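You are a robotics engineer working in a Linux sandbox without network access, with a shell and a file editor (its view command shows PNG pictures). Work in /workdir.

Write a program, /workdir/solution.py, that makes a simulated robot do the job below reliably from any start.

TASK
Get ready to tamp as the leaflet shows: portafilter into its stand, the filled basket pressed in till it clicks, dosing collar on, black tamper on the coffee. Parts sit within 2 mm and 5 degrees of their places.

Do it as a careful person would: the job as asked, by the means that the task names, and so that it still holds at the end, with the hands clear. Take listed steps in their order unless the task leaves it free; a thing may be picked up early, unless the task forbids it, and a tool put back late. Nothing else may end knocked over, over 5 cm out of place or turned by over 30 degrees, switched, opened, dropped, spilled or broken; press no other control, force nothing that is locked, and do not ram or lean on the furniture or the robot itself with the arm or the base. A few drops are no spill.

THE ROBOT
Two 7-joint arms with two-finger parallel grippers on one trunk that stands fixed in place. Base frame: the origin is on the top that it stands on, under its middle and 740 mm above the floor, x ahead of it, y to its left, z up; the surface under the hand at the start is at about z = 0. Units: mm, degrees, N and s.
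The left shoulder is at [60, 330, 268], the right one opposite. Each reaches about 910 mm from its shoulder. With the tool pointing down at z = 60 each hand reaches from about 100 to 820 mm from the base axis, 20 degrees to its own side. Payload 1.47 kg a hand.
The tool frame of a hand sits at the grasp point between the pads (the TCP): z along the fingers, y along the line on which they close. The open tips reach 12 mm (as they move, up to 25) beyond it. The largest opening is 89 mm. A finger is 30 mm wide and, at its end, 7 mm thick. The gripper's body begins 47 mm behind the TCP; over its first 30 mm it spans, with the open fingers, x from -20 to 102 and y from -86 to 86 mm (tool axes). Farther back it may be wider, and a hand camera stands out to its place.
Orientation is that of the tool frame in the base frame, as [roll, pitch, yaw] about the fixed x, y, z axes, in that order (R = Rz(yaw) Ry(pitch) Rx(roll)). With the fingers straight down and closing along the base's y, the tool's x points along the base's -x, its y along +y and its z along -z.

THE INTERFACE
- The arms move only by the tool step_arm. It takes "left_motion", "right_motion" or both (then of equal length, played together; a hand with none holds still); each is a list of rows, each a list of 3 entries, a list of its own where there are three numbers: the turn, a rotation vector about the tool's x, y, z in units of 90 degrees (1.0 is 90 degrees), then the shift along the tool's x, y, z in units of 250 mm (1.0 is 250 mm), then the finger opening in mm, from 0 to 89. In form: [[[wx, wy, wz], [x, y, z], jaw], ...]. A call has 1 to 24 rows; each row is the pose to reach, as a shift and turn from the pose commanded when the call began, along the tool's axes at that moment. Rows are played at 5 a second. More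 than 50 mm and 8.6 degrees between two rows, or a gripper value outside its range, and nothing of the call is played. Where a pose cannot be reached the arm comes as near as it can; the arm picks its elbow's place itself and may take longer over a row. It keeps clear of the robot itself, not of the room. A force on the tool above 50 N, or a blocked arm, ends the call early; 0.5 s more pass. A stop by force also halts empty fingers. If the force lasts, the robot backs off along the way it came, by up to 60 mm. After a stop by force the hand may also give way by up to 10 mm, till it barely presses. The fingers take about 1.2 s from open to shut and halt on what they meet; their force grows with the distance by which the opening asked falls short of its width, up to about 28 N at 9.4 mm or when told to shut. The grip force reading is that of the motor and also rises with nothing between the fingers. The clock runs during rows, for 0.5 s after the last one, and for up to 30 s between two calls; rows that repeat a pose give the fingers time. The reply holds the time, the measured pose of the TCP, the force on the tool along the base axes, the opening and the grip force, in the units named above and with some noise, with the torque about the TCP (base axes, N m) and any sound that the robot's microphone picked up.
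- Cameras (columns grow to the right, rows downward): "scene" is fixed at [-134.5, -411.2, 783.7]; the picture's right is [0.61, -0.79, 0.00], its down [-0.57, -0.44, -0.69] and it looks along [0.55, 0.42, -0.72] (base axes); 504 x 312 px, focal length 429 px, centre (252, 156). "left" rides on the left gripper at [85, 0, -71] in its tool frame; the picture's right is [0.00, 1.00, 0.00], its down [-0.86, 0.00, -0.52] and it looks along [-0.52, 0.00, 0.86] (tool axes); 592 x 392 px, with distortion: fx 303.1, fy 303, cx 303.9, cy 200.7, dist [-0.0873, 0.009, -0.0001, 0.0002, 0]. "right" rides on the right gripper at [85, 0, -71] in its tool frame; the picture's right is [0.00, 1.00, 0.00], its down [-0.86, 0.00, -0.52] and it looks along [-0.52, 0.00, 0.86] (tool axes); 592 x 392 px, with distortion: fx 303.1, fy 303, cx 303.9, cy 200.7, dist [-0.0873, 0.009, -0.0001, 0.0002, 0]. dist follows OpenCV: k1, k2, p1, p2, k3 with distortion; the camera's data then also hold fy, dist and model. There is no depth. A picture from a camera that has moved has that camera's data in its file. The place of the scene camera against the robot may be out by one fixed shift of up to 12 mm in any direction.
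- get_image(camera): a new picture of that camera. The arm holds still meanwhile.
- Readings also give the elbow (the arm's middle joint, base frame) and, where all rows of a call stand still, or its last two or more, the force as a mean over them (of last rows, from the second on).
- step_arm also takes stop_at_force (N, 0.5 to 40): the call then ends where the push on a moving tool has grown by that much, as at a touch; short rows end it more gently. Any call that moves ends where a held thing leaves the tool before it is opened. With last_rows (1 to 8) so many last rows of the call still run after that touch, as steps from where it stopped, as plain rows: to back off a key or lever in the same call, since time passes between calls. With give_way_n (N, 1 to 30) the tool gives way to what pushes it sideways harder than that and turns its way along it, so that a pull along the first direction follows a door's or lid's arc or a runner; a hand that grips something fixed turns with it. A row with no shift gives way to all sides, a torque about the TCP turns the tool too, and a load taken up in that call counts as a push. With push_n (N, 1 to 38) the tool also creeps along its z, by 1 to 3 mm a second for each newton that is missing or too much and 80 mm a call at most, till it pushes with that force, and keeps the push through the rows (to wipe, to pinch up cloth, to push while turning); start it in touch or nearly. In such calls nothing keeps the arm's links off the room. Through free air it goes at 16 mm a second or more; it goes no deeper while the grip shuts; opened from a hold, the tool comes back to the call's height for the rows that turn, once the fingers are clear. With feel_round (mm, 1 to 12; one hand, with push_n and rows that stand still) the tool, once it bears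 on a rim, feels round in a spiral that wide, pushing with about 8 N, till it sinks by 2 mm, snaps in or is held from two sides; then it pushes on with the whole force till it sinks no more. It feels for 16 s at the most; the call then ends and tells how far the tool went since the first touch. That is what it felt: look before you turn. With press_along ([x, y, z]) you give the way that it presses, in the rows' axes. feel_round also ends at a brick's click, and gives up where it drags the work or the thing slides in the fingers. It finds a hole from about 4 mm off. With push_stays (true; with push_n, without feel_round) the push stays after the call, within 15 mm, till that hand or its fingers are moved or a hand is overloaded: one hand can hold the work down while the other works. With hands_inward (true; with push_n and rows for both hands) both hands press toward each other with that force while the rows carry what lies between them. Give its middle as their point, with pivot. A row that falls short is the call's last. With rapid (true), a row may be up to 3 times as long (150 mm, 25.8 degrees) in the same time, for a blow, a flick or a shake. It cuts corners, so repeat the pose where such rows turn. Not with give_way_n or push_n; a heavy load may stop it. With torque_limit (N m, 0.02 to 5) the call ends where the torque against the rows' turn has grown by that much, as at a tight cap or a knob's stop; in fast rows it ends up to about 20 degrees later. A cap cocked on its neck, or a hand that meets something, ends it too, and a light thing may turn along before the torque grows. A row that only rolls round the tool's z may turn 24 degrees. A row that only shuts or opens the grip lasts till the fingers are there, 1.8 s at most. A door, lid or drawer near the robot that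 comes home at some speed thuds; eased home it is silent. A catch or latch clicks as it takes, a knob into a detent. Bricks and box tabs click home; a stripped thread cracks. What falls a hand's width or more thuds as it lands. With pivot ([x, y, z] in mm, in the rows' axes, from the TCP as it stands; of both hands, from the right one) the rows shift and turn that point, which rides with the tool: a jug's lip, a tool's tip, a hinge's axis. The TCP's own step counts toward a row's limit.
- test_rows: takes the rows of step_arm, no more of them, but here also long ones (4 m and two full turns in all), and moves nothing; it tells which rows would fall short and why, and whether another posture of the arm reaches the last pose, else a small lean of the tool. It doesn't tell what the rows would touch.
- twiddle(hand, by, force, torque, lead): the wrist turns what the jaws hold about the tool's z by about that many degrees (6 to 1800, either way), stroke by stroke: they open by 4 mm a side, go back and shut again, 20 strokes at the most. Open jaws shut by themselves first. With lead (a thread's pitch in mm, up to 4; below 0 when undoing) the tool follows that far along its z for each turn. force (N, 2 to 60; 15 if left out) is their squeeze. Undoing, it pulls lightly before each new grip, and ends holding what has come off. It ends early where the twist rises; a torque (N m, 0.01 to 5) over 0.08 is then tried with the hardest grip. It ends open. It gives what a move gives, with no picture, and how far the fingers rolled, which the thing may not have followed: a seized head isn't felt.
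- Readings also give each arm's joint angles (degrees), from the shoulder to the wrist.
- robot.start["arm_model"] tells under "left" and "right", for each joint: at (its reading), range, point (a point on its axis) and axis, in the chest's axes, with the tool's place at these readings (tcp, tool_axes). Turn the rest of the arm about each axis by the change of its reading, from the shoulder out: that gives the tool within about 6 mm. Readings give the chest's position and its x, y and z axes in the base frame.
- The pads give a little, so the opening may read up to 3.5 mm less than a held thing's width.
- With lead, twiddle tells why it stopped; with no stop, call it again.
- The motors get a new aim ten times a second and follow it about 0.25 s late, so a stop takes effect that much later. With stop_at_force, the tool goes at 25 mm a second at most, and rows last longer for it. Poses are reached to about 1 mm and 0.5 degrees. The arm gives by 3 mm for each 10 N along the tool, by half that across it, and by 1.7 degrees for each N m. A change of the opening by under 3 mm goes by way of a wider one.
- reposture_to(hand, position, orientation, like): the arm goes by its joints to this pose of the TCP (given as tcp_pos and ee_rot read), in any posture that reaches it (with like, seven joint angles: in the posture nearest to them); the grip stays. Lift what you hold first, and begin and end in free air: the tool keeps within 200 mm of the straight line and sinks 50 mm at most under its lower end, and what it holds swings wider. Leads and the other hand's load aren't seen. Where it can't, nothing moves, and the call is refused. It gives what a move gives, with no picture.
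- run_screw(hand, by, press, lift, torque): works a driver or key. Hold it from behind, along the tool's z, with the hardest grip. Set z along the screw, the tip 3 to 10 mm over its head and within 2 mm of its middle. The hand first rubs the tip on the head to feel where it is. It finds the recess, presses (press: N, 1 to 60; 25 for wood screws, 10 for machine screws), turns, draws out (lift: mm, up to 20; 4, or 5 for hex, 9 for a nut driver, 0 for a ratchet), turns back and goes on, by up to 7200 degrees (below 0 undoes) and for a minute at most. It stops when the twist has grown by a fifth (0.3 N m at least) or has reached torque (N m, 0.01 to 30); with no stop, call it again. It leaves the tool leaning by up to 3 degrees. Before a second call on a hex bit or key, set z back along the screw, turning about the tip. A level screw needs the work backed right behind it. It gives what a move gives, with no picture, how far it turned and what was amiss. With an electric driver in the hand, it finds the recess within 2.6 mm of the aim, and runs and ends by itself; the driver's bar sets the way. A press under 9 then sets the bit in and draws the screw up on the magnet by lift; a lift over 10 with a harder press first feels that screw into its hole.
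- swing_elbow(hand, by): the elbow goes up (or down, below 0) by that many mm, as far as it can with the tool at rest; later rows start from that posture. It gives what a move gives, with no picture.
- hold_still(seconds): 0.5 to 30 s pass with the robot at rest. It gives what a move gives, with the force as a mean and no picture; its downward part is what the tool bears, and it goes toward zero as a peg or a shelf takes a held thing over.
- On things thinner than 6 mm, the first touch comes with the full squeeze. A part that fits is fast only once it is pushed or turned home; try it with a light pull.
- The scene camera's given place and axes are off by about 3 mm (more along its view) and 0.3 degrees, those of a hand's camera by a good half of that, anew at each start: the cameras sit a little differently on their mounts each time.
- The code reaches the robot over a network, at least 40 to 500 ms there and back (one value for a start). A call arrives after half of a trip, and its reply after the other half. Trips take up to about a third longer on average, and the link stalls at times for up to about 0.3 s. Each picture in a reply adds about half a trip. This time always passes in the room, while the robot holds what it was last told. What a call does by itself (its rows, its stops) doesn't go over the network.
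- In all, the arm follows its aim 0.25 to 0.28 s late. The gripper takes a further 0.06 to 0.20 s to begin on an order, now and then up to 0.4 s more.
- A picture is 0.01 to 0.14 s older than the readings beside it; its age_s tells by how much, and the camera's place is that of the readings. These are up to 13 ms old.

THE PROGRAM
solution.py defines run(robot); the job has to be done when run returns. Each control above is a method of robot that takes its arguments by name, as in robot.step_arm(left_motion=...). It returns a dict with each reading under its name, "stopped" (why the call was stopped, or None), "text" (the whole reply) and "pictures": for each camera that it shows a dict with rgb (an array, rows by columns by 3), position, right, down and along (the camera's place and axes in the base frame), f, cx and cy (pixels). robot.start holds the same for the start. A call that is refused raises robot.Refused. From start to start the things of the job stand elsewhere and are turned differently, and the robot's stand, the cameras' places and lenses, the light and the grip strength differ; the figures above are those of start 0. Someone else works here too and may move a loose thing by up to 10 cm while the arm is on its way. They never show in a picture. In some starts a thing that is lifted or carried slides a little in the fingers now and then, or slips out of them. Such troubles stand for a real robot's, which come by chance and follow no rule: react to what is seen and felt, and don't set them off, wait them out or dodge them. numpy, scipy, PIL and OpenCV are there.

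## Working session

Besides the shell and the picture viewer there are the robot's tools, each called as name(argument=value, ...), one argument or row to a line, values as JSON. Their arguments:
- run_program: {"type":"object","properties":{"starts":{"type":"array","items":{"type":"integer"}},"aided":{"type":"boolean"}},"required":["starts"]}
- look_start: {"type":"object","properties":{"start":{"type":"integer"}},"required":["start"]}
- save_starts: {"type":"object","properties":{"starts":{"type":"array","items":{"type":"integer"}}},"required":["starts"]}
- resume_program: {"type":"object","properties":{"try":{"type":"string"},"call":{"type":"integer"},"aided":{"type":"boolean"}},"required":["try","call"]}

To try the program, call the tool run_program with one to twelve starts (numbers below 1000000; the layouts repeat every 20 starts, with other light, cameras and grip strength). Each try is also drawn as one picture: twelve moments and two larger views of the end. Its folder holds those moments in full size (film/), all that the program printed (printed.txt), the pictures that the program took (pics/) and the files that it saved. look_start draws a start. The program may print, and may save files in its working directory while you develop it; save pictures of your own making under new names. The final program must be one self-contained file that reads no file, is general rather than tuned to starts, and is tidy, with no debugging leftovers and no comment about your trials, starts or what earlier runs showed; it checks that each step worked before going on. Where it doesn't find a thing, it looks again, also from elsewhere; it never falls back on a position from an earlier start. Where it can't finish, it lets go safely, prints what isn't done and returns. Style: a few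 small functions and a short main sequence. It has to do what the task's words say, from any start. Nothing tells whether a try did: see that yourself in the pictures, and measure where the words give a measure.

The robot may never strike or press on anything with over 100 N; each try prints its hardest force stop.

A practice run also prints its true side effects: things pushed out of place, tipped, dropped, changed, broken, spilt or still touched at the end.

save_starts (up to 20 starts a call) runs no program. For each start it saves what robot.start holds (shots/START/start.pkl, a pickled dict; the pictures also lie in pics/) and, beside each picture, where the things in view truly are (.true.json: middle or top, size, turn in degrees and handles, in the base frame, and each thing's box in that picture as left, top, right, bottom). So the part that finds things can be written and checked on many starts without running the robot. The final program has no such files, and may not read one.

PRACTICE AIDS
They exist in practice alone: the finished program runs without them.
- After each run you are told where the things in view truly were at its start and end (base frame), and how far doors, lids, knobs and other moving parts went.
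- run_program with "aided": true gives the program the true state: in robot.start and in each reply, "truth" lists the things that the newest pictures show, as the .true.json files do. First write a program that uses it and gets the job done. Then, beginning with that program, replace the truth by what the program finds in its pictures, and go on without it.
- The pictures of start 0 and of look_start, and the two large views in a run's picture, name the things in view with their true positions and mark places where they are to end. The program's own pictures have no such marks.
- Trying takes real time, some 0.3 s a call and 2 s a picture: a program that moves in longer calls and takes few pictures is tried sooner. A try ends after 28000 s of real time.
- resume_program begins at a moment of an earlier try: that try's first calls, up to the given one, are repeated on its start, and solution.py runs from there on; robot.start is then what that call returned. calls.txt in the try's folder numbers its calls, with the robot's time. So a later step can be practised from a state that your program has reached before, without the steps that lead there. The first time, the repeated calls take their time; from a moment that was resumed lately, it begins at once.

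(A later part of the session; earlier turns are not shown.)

run_program(
  starts=[4,20,21,22,23,25,26,27,28,29,31,34],
  aided=true,
)

```text
start 4: the program ran to its end; ended at 324 s after 215 calls; force stops 0; side effects: none; picture: runs/018_start4/film.png
truly, at the start (base frame, mm): tamping stand middle [265.0, 8.0, 28.0], turned -97.0 degrees; bottomless portafilter middle [229.0, 282.0, 21.0], turned -38.0 degrees; dosing collar middle [391.0, -150.0, 22.0], turned 104.0 degrees; black tamper middle [292.0, -313.0, 49.0], turned 47.0 degrees; filled coffee basket middle [183.0, -315.0, 17.0], turned -139.0 degrees; tamping leaflet middle [569.0, -50.0, 133.0], turned -91.0 degrees; tamping parts board middle [309.0, 216.0, 4.0], turned -90.0 degrees; tamping fittings board middle [290.0, -190.0, 4.0], turned -90.0 degrees; empty filter basket middle [230.0, -138.0, 20.0], turned -90.0 degrees
truly, at the end (base frame, mm): tamping stand middle [265.0, 8.0, 28.0], turned -97.0 degrees; bottomless portafilter middle [248.0, 10.0, 53.0], turned -97.0 degrees; dosing collar middle [313.0, 3.0, 75.0], turned 97.0 degrees; black tamper middle [313.0, 3.0, 100.0], turned 65.0 degrees; filled coffee basket middle [313.0, 3.0, 56.0], turned -143.0 degrees; green t-shirt middle [202.0, 633.0, 44.0], its own corners (two of the hem, then the upper outer ends) [[194.0, 727.0, 4.0], [221.0, 623.0, 2.0], [73.0, 714.0, 12.0], [262.0, 702.0, 1.0]], the middle of its top edge [170.0, 523.0, 4.0], 12% lying open; tamping parts board middle [309.0, 216.0, 4.0], turned -90.0 degrees; tamping fittings board middle [290.0, -190.0, 4.0], turned -90.0 degrees
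tamper: the tamper is no longer where it was
Ready to tamp.

start 20: the program ran to its end; ended at 354 s after 192 calls; force stops 0; side effects: none; picture: runs/018_start20/film.png
truly, at the start (base frame, mm): tamping stand middle [353.0, 9.0, 28.0], turned -101.0 degrees; bottomless portafilter middle [325.0, 278.0, 21.0], turned -81.0 degrees; dosing collar middle [426.0, -137.0, 22.0], turned 150.0 degrees; black tamper middle [385.0, -313.0, 49.0], turned 158.0 degrees; filled coffee basket middle [260.0, -238.0, 20.0], turned -66.0 degrees; tamping leaflet middle [598.0, 1.0, 133.0], turned -92.0 degrees; tamping fittings board middle [340.0, -190.0, 4.0], turned -90.0 degrees; tamping parts board middle [340.0, 210.0, 4.0], turned -90.0 degrees; empty filter basket middle [280.0, -138.0, 20.0], turned -90.0 degrees
truly, at the end (base frame, mm): tamping stand middle [353.0, 9.0, 28.0], turned -101.0 degrees; bottomless portafilter middle [336.0, 12.0, 53.0], turned -100.0 degrees; dosing collar middle [401.0, 1.0, 75.0], turned 154.0 degrees; black tamper middle [400.0, 0.0, 100.0], turned 177.0 degrees; filled coffee basket middle [400.0, 1.0, 56.0], turned -61.0 degrees; green t-shirt middle [252.0, 633.0, 44.0], its own corners (two of the hem, then the upper outer ends) [[244.0, 727.0, 4.0], [271.0, 623.0, 2.0], [123.0, 714.0, 12.0], [312.0, 702.0, 1.0]], the middle of its top edge [220.0, 523.0, 4.0], 12% lying open; tamping parts board middle [340.0, 210.0, 4.0], turned -90.0 degrees; tamping fittings board middle [340.0, -190.0, 4.0], turned -90.0 degrees
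Ready to tamp.

start 21: the program ran to its end; ended at 468 s after 256 calls; force stops 0; side effects: none; picture: runs/018_start21/film.png
truly, at the start (base frame, mm): tamping stand middle [315.0, -39.0, 28.0], turned -89.0 degrees; bottomless portafilter middle [206.0, 101.0, 19.0], turned 76.0 degrees; dosing collar middle [398.0, -175.0, 22.0], turned -82.0 degrees; black tamper middle [411.0, -311.0, 52.0], turned 21.0 degrees; filled coffee basket middle [291.0, -364.0, 17.0], turned 129.0 degrees; tamping leaflet middle [612.0, -130.0, 133.0], turned -88.0 degrees; empty filter basket middle [283.0, -188.0, 20.0], turned -82.0 degrees; tamping fittings board middle [350.0, -232.0, 4.0], turned -82.0 degrees; tamping parts board middle [340.0, 157.0, 4.0], turned -98.0 degrees
truly, at the end (base frame, mm): tamping stand middle [315.0, -39.0, 28.0], turned -89.0 degrees; bottomless portafilter middle [298.0, -40.0, 53.0], turned -89.0 degrees; dosing collar middle [363.0, -38.0, 75.0], turned -77.0 degrees; black tamper middle [362.0, -38.0, 100.0], turned 38.0 degrees; filled coffee basket middle [363.0, -38.0, 56.0], turned 143.0 degrees; green t-shirt middle [253.0, 583.0, 44.0], its own corners (two of the hem, then the upper outer ends) [[244.0, 677.0, 4.0], [272.0, 573.0, 2.0], [124.0, 664.0, 12.0], [312.0, 652.0, 1.0]], the middle of its top edge [220.0, 473.0, 4.0], 12% lying open; tamping fittings board middle [350.0, -232.0, 4.0], turned -82.0 degrees; empty filter basket middle [283.0, -188.0, 20.0], turned -82.0 degrees
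portafilter: the portafilter is not in the hand
filled basket: the filled basket is not in the hand
dosing collar: the dosing collar is no longer where it was
Ready to tamp.

start 22: the program ran to its end; ended at 685 s after 357 calls; force stops 0; side effects: none; picture: runs/018_start22/film.png
truly, at the start (base frame, mm): tamping stand middle [302.0, 57.0, 28.0], turned -77.0 degrees; bottomless portafilter middle [310.0, 247.0, 21.0], turned 105.0 degrees; dosing collar middle [331.0, -114.0, 22.0], turned 3.0 degrees; black tamper middle [283.0, -280.0, 44.0], turned -132.0 degrees; filled coffee basket middle [173.0, -214.0, 20.0], turned 99.0 degrees; tamping leaflet middle [550.0, 51.0, 133.0], turned -90.0 degrees; tamping parts board middle [294.0, 273.0, 4.0], turned -84.0 degrees; tamping fittings board middle [290.0, -140.0, 4.0], turned -90.0 degrees; empty filter basket middle [230.0, -88.0, 20.0], turned -90.0 degrees
truly, at the end (base frame, mm): tamping stand middle [302.0, 57.0, 28.0], turned -77.0 degrees; bottomless portafilter middle [284.0, 53.0, 53.0], turned -76.0 degrees; dosing collar middle [331.0, -114.0, 22.0], turned 3.0 degrees; black tamper middle [283.0, -280.0, 44.0], turned -132.0 degrees; green t-shirt middle [202.0, 683.0, 44.0], its own corners (two of the hem, then the upper outer ends) [[194.0, 777.0, 4.0], [221.0, 673.0, 2.0], [73.0, 764.0, 12.0], [262.0, 752.0, 1.0]], the middle of its top edge [170.0, 573.0, 4.0], 12% lying open; tamping parts board middle [294.0, 273.0, 4.0], turned -84.0 degrees
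portafilter: the portafilter is not in the hand
filled basket: the filled basket is not in the hand
filled basket: the filled basket is nowhere to be seen
filled basket: the filled basket is nowhere to be seen
filled basket: the filled basket is nowhere to be seen
filled basket: the filled basket is nowhere to be seen
filled basket: the filled basket is nowhere to be seen
filled basket: the filled basket is nowhere to be seen
filled basket: the filled basket is nowhere to be seen
filled basket: the filled basket is nowhere to be seen
Not done: filled basket, dosing collar, tamper

start 23: the program ran to its end; ended at 338 s after 209 calls; force stops 0; side effects: none; picture: runs/018_start23/film.png
truly, at the start (base frame, mm): tamping stand middle [277.0, -30.0, 28.0], turned -88.0 degrees; bottomless portafilter middle [292.0, 274.0, 19.0], turned 23.0 degrees; dosing collar middle [181.0, -351.0, 20.0], turned -158.0 degrees; black tamper middle [394.0, -336.0, 52.0], turned -105.0 degrees; filled coffee basket middle [293.0, -310.0, 20.0], turned -21.0 degrees; tamping leaflet middle [545.0, -36.0, 133.0], turned -90.0 degrees; tamping fittings board middle [290.0, -257.0, 4.0], turned -92.0 degrees; empty filter basket middle [232.0, -203.0, 20.0], turned -92.0 degrees; tamping parts board middle [285.0, 159.0, 4.0], turned -95.0 degrees
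truly, at the end (base frame, mm): tamping stand middle [277.0, -30.0, 28.0], turned -88.0 degrees; bottomless portafilter middle [261.0, -30.0, 53.0], turned -89.0 degrees; dosing collar middle [325.0, -29.0, 75.0], turned -162.0 degrees; black tamper middle [327.0, -30.0, 100.0], turned -144.0 degrees; filled coffee basket middle [326.0, -29.0, 56.0], turned -22.0 degrees; green t-shirt middle [203.0, 583.0, 44.0], its own corners (two of the hem, then the upper outer ends) [[194.0, 677.0, 4.0], [222.0, 573.0, 2.0], [74.0, 664.0, 12.0], [262.0, 652.0, 1.0]], the middle of its top edge [170.0, 473.0, 4.0], 12% lying open; tamping fittings board middle [290.0, -257.0, 4.0], turned -92.0 degrees; empty filter basket middle [232.0, -203.0, 20.0], turned -92.0 degrees
tamper: the tamper is not in the hand
Ready to tamp.

start 25: the program ran to its end; ended at 283 s after 181 calls; force stops 0; side effects: none; picture: runs/018_start25/film.png
truly, at the start (base frame, mm): tamping stand middle [323.0, 3.0, 28.0], turned -87.0 degrees; bottomless portafilter middle [302.0, 178.0, 21.0], turned 55.0 degrees; dosing collar middle [186.0, -155.0, 19.0], turned -3.0 degrees; black tamper middle [399.0, -352.0, 44.0], turned -98.0 degrees; filled coffee basket middle [203.0, -273.0, 18.0], turned -102.0 degrees; tamping leaflet middle [595.0, 10.0, 133.0], turned -92.0 degrees; empty filter basket middle [280.0, -138.0, 20.0], turned -90.0 degrees; tamping fittings board middle [340.0, -190.0, 4.0], turned -90.0 degrees; tamping parts board middle [335.0, 207.0, 4.0], turned -90.0 degrees
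truly, at the end (base frame, mm): tamping stand middle [323.0, 3.0, 28.0], turned -87.0 degrees; bottomless portafilter middle [305.0, 0.0, 53.0], turned -86.0 degrees; dosing collar middle [370.0, 4.0, 75.0], turned -14.0 degrees; black tamper middle [370.0, 4.0, 100.0], turned -79.0 degrees; filled coffee basket middle [370.0, 4.0, 56.0], turned -52.0 degrees; green t-shirt middle [253.0, 633.0, 44.0], its own corners (two of the hem, then the upper outer ends) [[244.0, 727.0, 4.0], [272.0, 623.0, 2.0], [124.0, 714.0, 12.0], [312.0, 702.0, 1.0]], the middle of its top edge [220.0, 523.0, 4.0], 12% lying open; tamping parts board middle [335.0, 207.0, 4.0], turned -90.0 degrees; tamping fittings board middle [340.0, -190.0, 4.0], turned -90.0 degrees
Ready to tamp.

start 26: the program ran to its end; ended at 312 s after 200 calls; force stops 0; side effects: none; picture: runs/018_start26/film.png
truly, at the start (base frame, mm): tamping stand middle [336.0, 113.0, 28.0], turned -88.0 degrees; bottomless portafilter middle [273.0, 329.0, 21.0], turned -37.0 degrees; dosing collar middle [343.0, -173.0, 22.0], turned -114.0 degrees; black tamper middle [491.0, -176.0, 48.0], turned -50.0 degrees; filled coffee basket middle [225.0, -152.0, 20.0], turned 126.0 degrees; tamping leaflet middle [614.0, 95.0, 133.0], turned -88.0 degrees; tamping fittings board middle [341.0, -90.0, 4.0], turned -89.0 degrees; empty filter basket middle [280.0, -39.0, 20.0], turned -89.0 degrees; tamping parts board middle [340.0, 310.0, 4.0], turned -90.0 degrees
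truly, at the end (base frame, mm): tamping stand middle [336.0, 113.0, 28.0], turned -88.0 degrees; bottomless portafilter middle [319.0, 111.0, 53.0], turned -87.0 degrees; dosing collar middle [384.0, 114.0, 75.0], turned -95.0 degrees; black tamper middle [385.0, 115.0, 100.0], turned -81.0 degrees; filled coffee basket middle [384.0, 114.0, 56.0], turned 130.0 degrees; tamping parts board middle [340.0, 310.0, 4.0], turned -90.0 degrees
tamper: the tamper is no longer where it was
Ready to tamp.

start 27: the program ran to its end; ended at 718 s after 415 calls; force stops 0; side effects: none; picture: runs/018_start27/film.png
truly, at the start (base frame, mm): tamping stand middle [301.0, 6.0, 28.0], turned 103.0 degrees; bottomless portafilter middle [240.0, 248.0, 21.0], turned 26.0 degrees; dosing collar middle [430.0, -167.0, 22.0], turned 41.0 degrees; black tamper middle [341.0, -304.0, 52.0], turned -163.0 degrees; filled coffee basket middle [218.0, -299.0, 20.0], turned 178.0 degrees; tamping leaflet middle [608.0, -17.0, 133.0], turned -93.0 degrees; tamping parts board middle [332.0, 227.0, 4.0], turned -83.0 degrees; tamping fittings board middle [350.0, -209.0, 4.0], turned -95.0 degrees; empty filter basket middle [295.0, -152.0, 20.0], turned -95.0 degrees
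truly, at the end (base frame, mm): tamping stand middle [301.0, 6.0, 28.0], turned 103.0 degrees; bottomless portafilter middle [318.0, 9.0, 53.0], turned 103.0 degrees; dosing collar middle [255.0, -5.0, 75.0], turned 39.0 degrees; black tamper middle [177.0, -516.0, 24.0], turned -169.0 degrees; filled coffee basket middle [255.0, -5.0, 56.0], turned 139.0 degrees; green t-shirt middle [252.0, 633.0, 44.0], its own corners (two of the hem, then the upper outer ends) [[244.0, 727.0, 4.0], [271.0, 623.0, 2.0], [123.0, 714.0, 12.0], [312.0, 702.0, 1.0]], the middle of its top edge [220.0, 523.0, 4.0], 12% lying open; tamping parts board middle [332.0, 227.0, 4.0], turned -83.0 degrees; tamping fittings board middle [350.0, -209.0, 4.0], turned -95.0 degrees
portafilter: the portafilter is not in the hand
filled basket: the filled basket is not in the hand
tamper: the tamper is not in the hand
tamper: the tamper is no longer where it was
tamper: the tamper is no longer where it was
tamper: the tamper is no longer where it was
tamper: the tamper is no longer where it was
tamper: the tamper is no longer where it was
tamper: the tamper is no longer where it was
tamper: the tamper is no longer where it was
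tamper: the tamper is no longer where it was
Not done: tamper

start 28: the program ran to its end; ended at 363 s after 181 calls; force stops 0; side effects: none; picture: runs/018_start28/film.png
truly, at the start (base frame, mm): tamping stand middle [275.0, 36.0, 28.0], turned 89.0 degrees; bottomless portafilter middle [374.0, 231.0, 21.0], turned 159.0 degrees; dosing collar middle [341.0, -105.0, 22.0], turned -92.0 degrees; black tamper middle [404.0, -238.0, 52.0], turned 147.0 degrees; filled coffee basket middle [166.0, -199.0, 20.0], turned 159.0 degrees; tamping leaflet middle [565.0, 100.0, 133.0], turned -90.0 degrees; tamping fittings board middle [284.0, -152.0, 4.0], turned -92.0 degrees; empty filter basket middle [226.0, -98.0, 20.0], turned -92.0 degrees; tamping parts board middle [291.0, 275.0, 4.0], turned -96.0 degrees
truly, at the end (base frame, mm): tamping stand middle [275.0, 36.0, 28.0], turned 89.0 degrees; bottomless portafilter middle [294.0, 35.0, 53.0], turned 88.0 degrees; dosing collar middle [228.0, 36.0, 75.0], turned -83.0 degrees; black tamper middle [229.0, 37.0, 100.0], turned 178.0 degrees; filled coffee basket middle [228.0, 37.0, 56.0], turned 155.0 degrees; green t-shirt middle [202.0, 683.0, 44.0], its own corners (two of the hem, then the upper outer ends) [[194.0, 777.0, 4.0], [221.0, 673.0, 2.0], [73.0, 764.0, 12.0], [262.0, 752.0, 1.0]], the middle of its top edge [170.0, 573.0, 4.0], 12% lying open; tamping parts board middle [291.0, 275.0, 4.0], turned -96.0 degrees
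Ready to tamp.

start 29: the program ran to its end; ended at 328 s after 186 calls; force stops 0; side effects: none; picture: runs/018_start29/film.png
truly, at the start (base frame, mm): tamping stand middle [273.0, 19.0, 28.0], turned -83.0 degrees; bottomless portafilter middle [345.0, 151.0, 21.0], turned -85.0 degrees; dosing collar middle [366.0, -132.0, 22.0], turned 12.0 degrees; black tamper middle [409.0, -275.0, 52.0], turned -48.0 degrees; filled coffee basket middle [192.0, -291.0, 20.0], turned 170.0 degrees; tamping leaflet middle [570.0, 65.0, 133.0], turned -90.0 degrees; tamping fittings board middle [289.0, -193.0, 4.0], turned -91.0 degrees; empty filter basket middle [230.0, -139.0, 20.0], turned -91.0 degrees; tamping parts board middle [290.0, 210.0, 4.0], turned -90.0 degrees
truly, at the end (base frame, mm): tamping stand middle [273.0, 19.0, 28.0], turned -83.0 degrees; bottomless portafilter middle [255.0, 16.0, 53.0], turned -83.0 degrees; dosing collar middle [320.0, 25.0, 75.0], turned 34.0 degrees; black tamper middle [320.0, 25.0, 100.0], turned -27.0 degrees; filled coffee basket middle [320.0, 25.0, 56.0], turned 176.0 degrees; green t-shirt middle [202.0, 633.0, 44.0], its own corners (two of the hem, then the upper outer ends) [[194.0, 727.0, 4.0], [221.0, 623.0, 2.0], [73.0, 714.0, 12.0], [262.0, 702.0, 1.0]], the middle of its top edge [170.0, 523.0, 4.0], 12% lying open; tamping parts board middle [290.0, 210.0, 4.0], turned -90.0 degrees; tamping fittings board middle [289.0, -193.0, 4.0], turned -91.0 degrees
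Ready to tamp.

start 31: the program ran to its end; ended at 331 s after 225 calls; force stops 0; side effects: none; picture: runs/018_start31/film.png
truly, at the start (base frame, mm): tamping stand middle [330.0, 10.0, 28.0], turned -90.0 degrees; bottomless portafilter middle [257.0, 191.0, 21.0], turned -146.0 degrees; dosing collar middle [226.0, -242.0, 22.0], turned 163.0 degrees; black tamper middle [465.0, -316.0, 48.0], turned -171.0 degrees; filled coffee basket middle [372.0, -352.0, 12.0], turned 19.0 degrees; tamping leaflet middle [611.0, 24.0, 133.0], turned -92.0 degrees; tamping parts board middle [332.0, 200.0, 4.0], turned -90.0 degrees; empty filter basket middle [280.0, -138.0, 20.0], turned -90.0 degrees; tamping fittings board middle [340.0, -190.0, 4.0], turned -90.0 degrees
truly, at the end (base frame, mm): tamping stand middle [330.0, 10.0, 28.0], turned -90.0 degrees; bottomless portafilter middle [313.0, 9.0, 53.0], turned -88.0 degrees; dosing collar middle [379.0, 11.0, 75.0], turned 179.0 degrees; black tamper middle [379.0, 11.0, 100.0], turned -154.0 degrees; filled coffee basket middle [378.0, 11.0, 56.0], turned 39.0 degrees; green t-shirt middle [253.0, 633.0, 44.0], its own corners (two of the hem, then the upper outer ends) [[244.0, 727.0, 4.0], [272.0, 623.0, 2.0], [124.0, 714.0, 12.0], [312.0, 702.0, 1.0]], the middle of its top edge [220.0, 523.0, 4.0], 12% lying open; tamping parts board middle [332.0, 200.0, 4.0], turned -90.0 degrees; tamping fittings board middle [340.0, -190.0, 4.0], turned -90.0 degrees
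filled basket: the filled basket is no longer where it was
filled basket: the filled basket is not in the hand
Ready to tamp.

start 34: the program ran to its end; ended at 318 s after 184 calls; force stops 0; side effects: none; picture: runs/018_start34/film.png
truly, at the start (base frame, mm): tamping stand middle [223.0, 0.0, 28.0], turned -82.0 degrees; bottomless portafilter middle [247.0, 216.0, 21.0], turned 39.0 degrees; dosing collar middle [440.0, -142.0, 22.0], turned -131.0 degrees; black tamper middle [386.0, -293.0, 52.0], turned 104.0 degrees; filled coffee basket middle [263.0, -258.0, 20.0], turned -22.0 degrees; tamping leaflet middle [617.0, 19.0, 133.0], turned -89.0 degrees; empty filter basket middle [280.0, -138.0, 20.0], turned -90.0 degrees; tamping parts board middle [335.0, 213.0, 4.0], turned -86.0 degrees; tamping fittings board middle [340.0, -190.0, 4.0], turned -90.0 degrees
truly, at the end (base frame, mm): tamping stand middle [223.0, 0.0, 28.0], turned -82.0 degrees; bottomless portafilter middle [207.0, -3.0, 53.0], turned -81.0 degrees; dosing collar middle [272.0, 7.0, 75.0], turned -136.0 degrees; filled coffee basket middle [272.0, 7.0, 56.0], turned -28.0 degrees; green t-shirt middle [252.0, 633.0, 44.0], its own corners (two of the hem, then the upper outer ends) [[244.0, 727.0, 4.0], [271.0, 623.0, 2.0], [123.0, 714.0, 12.0], [312.0, 702.0, 1.0]], the middle of its top edge [220.0, 523.0, 4.0], 12% lying open; tamping parts board middle [335.0, 213.0, 4.0], turned -86.0 degrees; tamping fittings board middle [340.0, -190.0, 4.0], turned -90.0 degrees
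Ready to tamp.
```

```bash
cd /workdir; for s in 21 22 23 27 31; do echo == $s; grep -B2 -E "not in the hand" runs/018_start$s/log.txt | grep -v -E "^--|!!!" | cut -c1-150; done; tail -8 runs/018_start34/log.txt | cut -c1-170; ls runs/018_start22/film
```

```text
== 21
   FIT check_hold [4] portafilter 0.52 [143.1 116.6   2.4] tilt 3.7 moved [0.7 0.5] ERR [-0.8 -0.1  0.4  0.  -0.3]
26 50.0 pick.rise.glide l [211.0, 99.0, 50.4] [179.6, 3.4, 166.0] F [-1.1, 1.4, 5.0] w 21.0 J   
   FIT check_hold [21] filled basket 0.66 [ 289.7 -361.7   18.9] tilt 11.3 moved [0.2 0.5] ERR [ 0.  -0.  -0.4  0.   0.3]
99 187.0 pick.rise.glide r [290.9, -365.8, 131.9] [178.7, 0.4, -90.0] F [0.2, -0.1, 0.4] w 0.0 J  stopped in row 8 (right hand): the held thing left t
== 22
   FIT check_hold [5] portafilter 0.50 [245.3 232.2  23.5] tilt 0.1 moved [0.9 4.5] ERR [-0.7  0.   0.6  0.1  0.1]
29 53.8 pick.rise.glide l [315.9, 250.6, 139.5] [-177.0, 4.3, -165.1] F [0.7, -0.5, -0.7] w 0.0 J  stopped in row 7 (left hand): the held thing left t
97 176.2 pick.rise.glide r [175.8, -212.3, 161.6] [-179.4, 12.4, 44.9] F [-0.7, 0.7, 0.0] w 68.7 J   
98 178.3 put.aim.travel r [313.7, 23.6, 187.0] [-179.8, 12.8, 43.3] F [-0.1, -0.8, -2.4] w 0.0 J [52, 6, 2, 115, 2, 72, 9] stopped (right hand): the h
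== 23
   FIT check_hold [36] tamper 0.61 [ 393.9 -334.1   21.7] tilt 1.0 moved [0.3 0.2] ERR [-0.2  0.1 -0.3  0.   1. ]
162 246.5 pick.rise.glide r [394.9, -334.4, 192.9] [-179.4, 0.0, -90.1] F [1.2, 0.2, 2.1] w 0.0 J  stopped in row 7 (right hand): the held thing left 
== 27
26 44.3 pick.glide l [242.8, 241.5, 69.7] [179.9, 1.9, 116.2] F [-0.1, -0.2, 0.1] w 50.0 J   ["left hand out of reach, approached as far as the arm ca
27 46.0 pick.set_jaw.glide l [242.8, 241.5, 69.6] [179.9, 1.9, 116.2] F [0.6, 1.1, 0.2] w 0.0 J   
   FIT check_hold [18] filled basket 0.63 [ 218.3 -298.9    8.7] tilt 0.3 moved [1.1 0.5] ERR [0.3 0.1 0.7 0.  0.3]
93 162.4 pick.rise.glide r [219.5, -297.3, 58.6] [-179.8, 12.6, 44.9] F [-0.9, 0.1, 0.8] w 67.9 J   
   FIT check_hold [45] tamper 0.63 [ 341.6 -303.6   24.6] tilt 1.0 moved [0.2 0.3] ERR [-0.4 -1.4  1.6  0.   1. ]
211 340.8 pick.rise.glide r [341.9, -304.0, 208.6] [-179.8, -0.3, -90.1] F [-1.2, -0.2, -0.4] w 0.0 J   
== 31
88 137.4 pick.rise.glide r [340.8, -421.7, 158.6] [-180.0, -0.9, -89.9] F [0.3, -1.0, -0.7] w 58.0 J   ['heard: thud']
89 138.2 put.aim.travel r [341.0, -421.2, 158.8] [-180.0, -0.9, -90.0] F [0.3, 0.5, 0.3] w 0.0 J [-19, -30, 1, 157, 0, 53, 73] stopped (right hand): t
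   FIT check_hold [40] tamper 0.41 [272.1   7.7  56.9] tilt 0.5 moved [0.9 0.3] ERR [ 0.3 -0.5 -0.1  0.  -0.5]
178 308.3 put.let_go.set_jaw.glide r [270.4, 10.6, 140.8] [179.9, -1.4, -65.7] F [0.3, -0.4, 0.1] w 63.0 J   
179 309.9 put.let_go.glide r [272.2, 11.1, 185.2] [-180.0, -1.4, -65.7] F [-0.4, -0.6, -0.4] w 63.0 J   
180 311.5 put.let_go.set_jaw.glide r [272.3, 11.1, 185.2] [179.9, -1.4, -65.7] F [-0.4, 0.1, 0.6] w 88.7 J   
   FIT inspect [41] tamper 0.40 [272.5   8.5  55. ] tilt 0.5 moved [1.6 0.5] ERR [ 0.2  0.5 -1.   0.   0.5]
183 314.7 withdraw.rise.glide r [272.5, 11.7, 229.8] [-180.0, -1.4, -65.7] F [-0.6, 0.0, -0.4] w 88.7 J   
184 318.0 withdraw.travel r [330.1, -479.7, 340.5] [-179.9, -14.8, -89.9] F [0.2, 0.1, -0.1] w 88.7 J [-19, -38, 0, 134, -14, 80, 73]  
!!! Ready to tamp.
00_0s.png
01_24s.png
02_54s.png
03_97s.png
04_127s.png
05_158s.png
06_202s.png
07_264s.png
08_332s.png
09_466s.png
10_582s.png
11_685s.png
```

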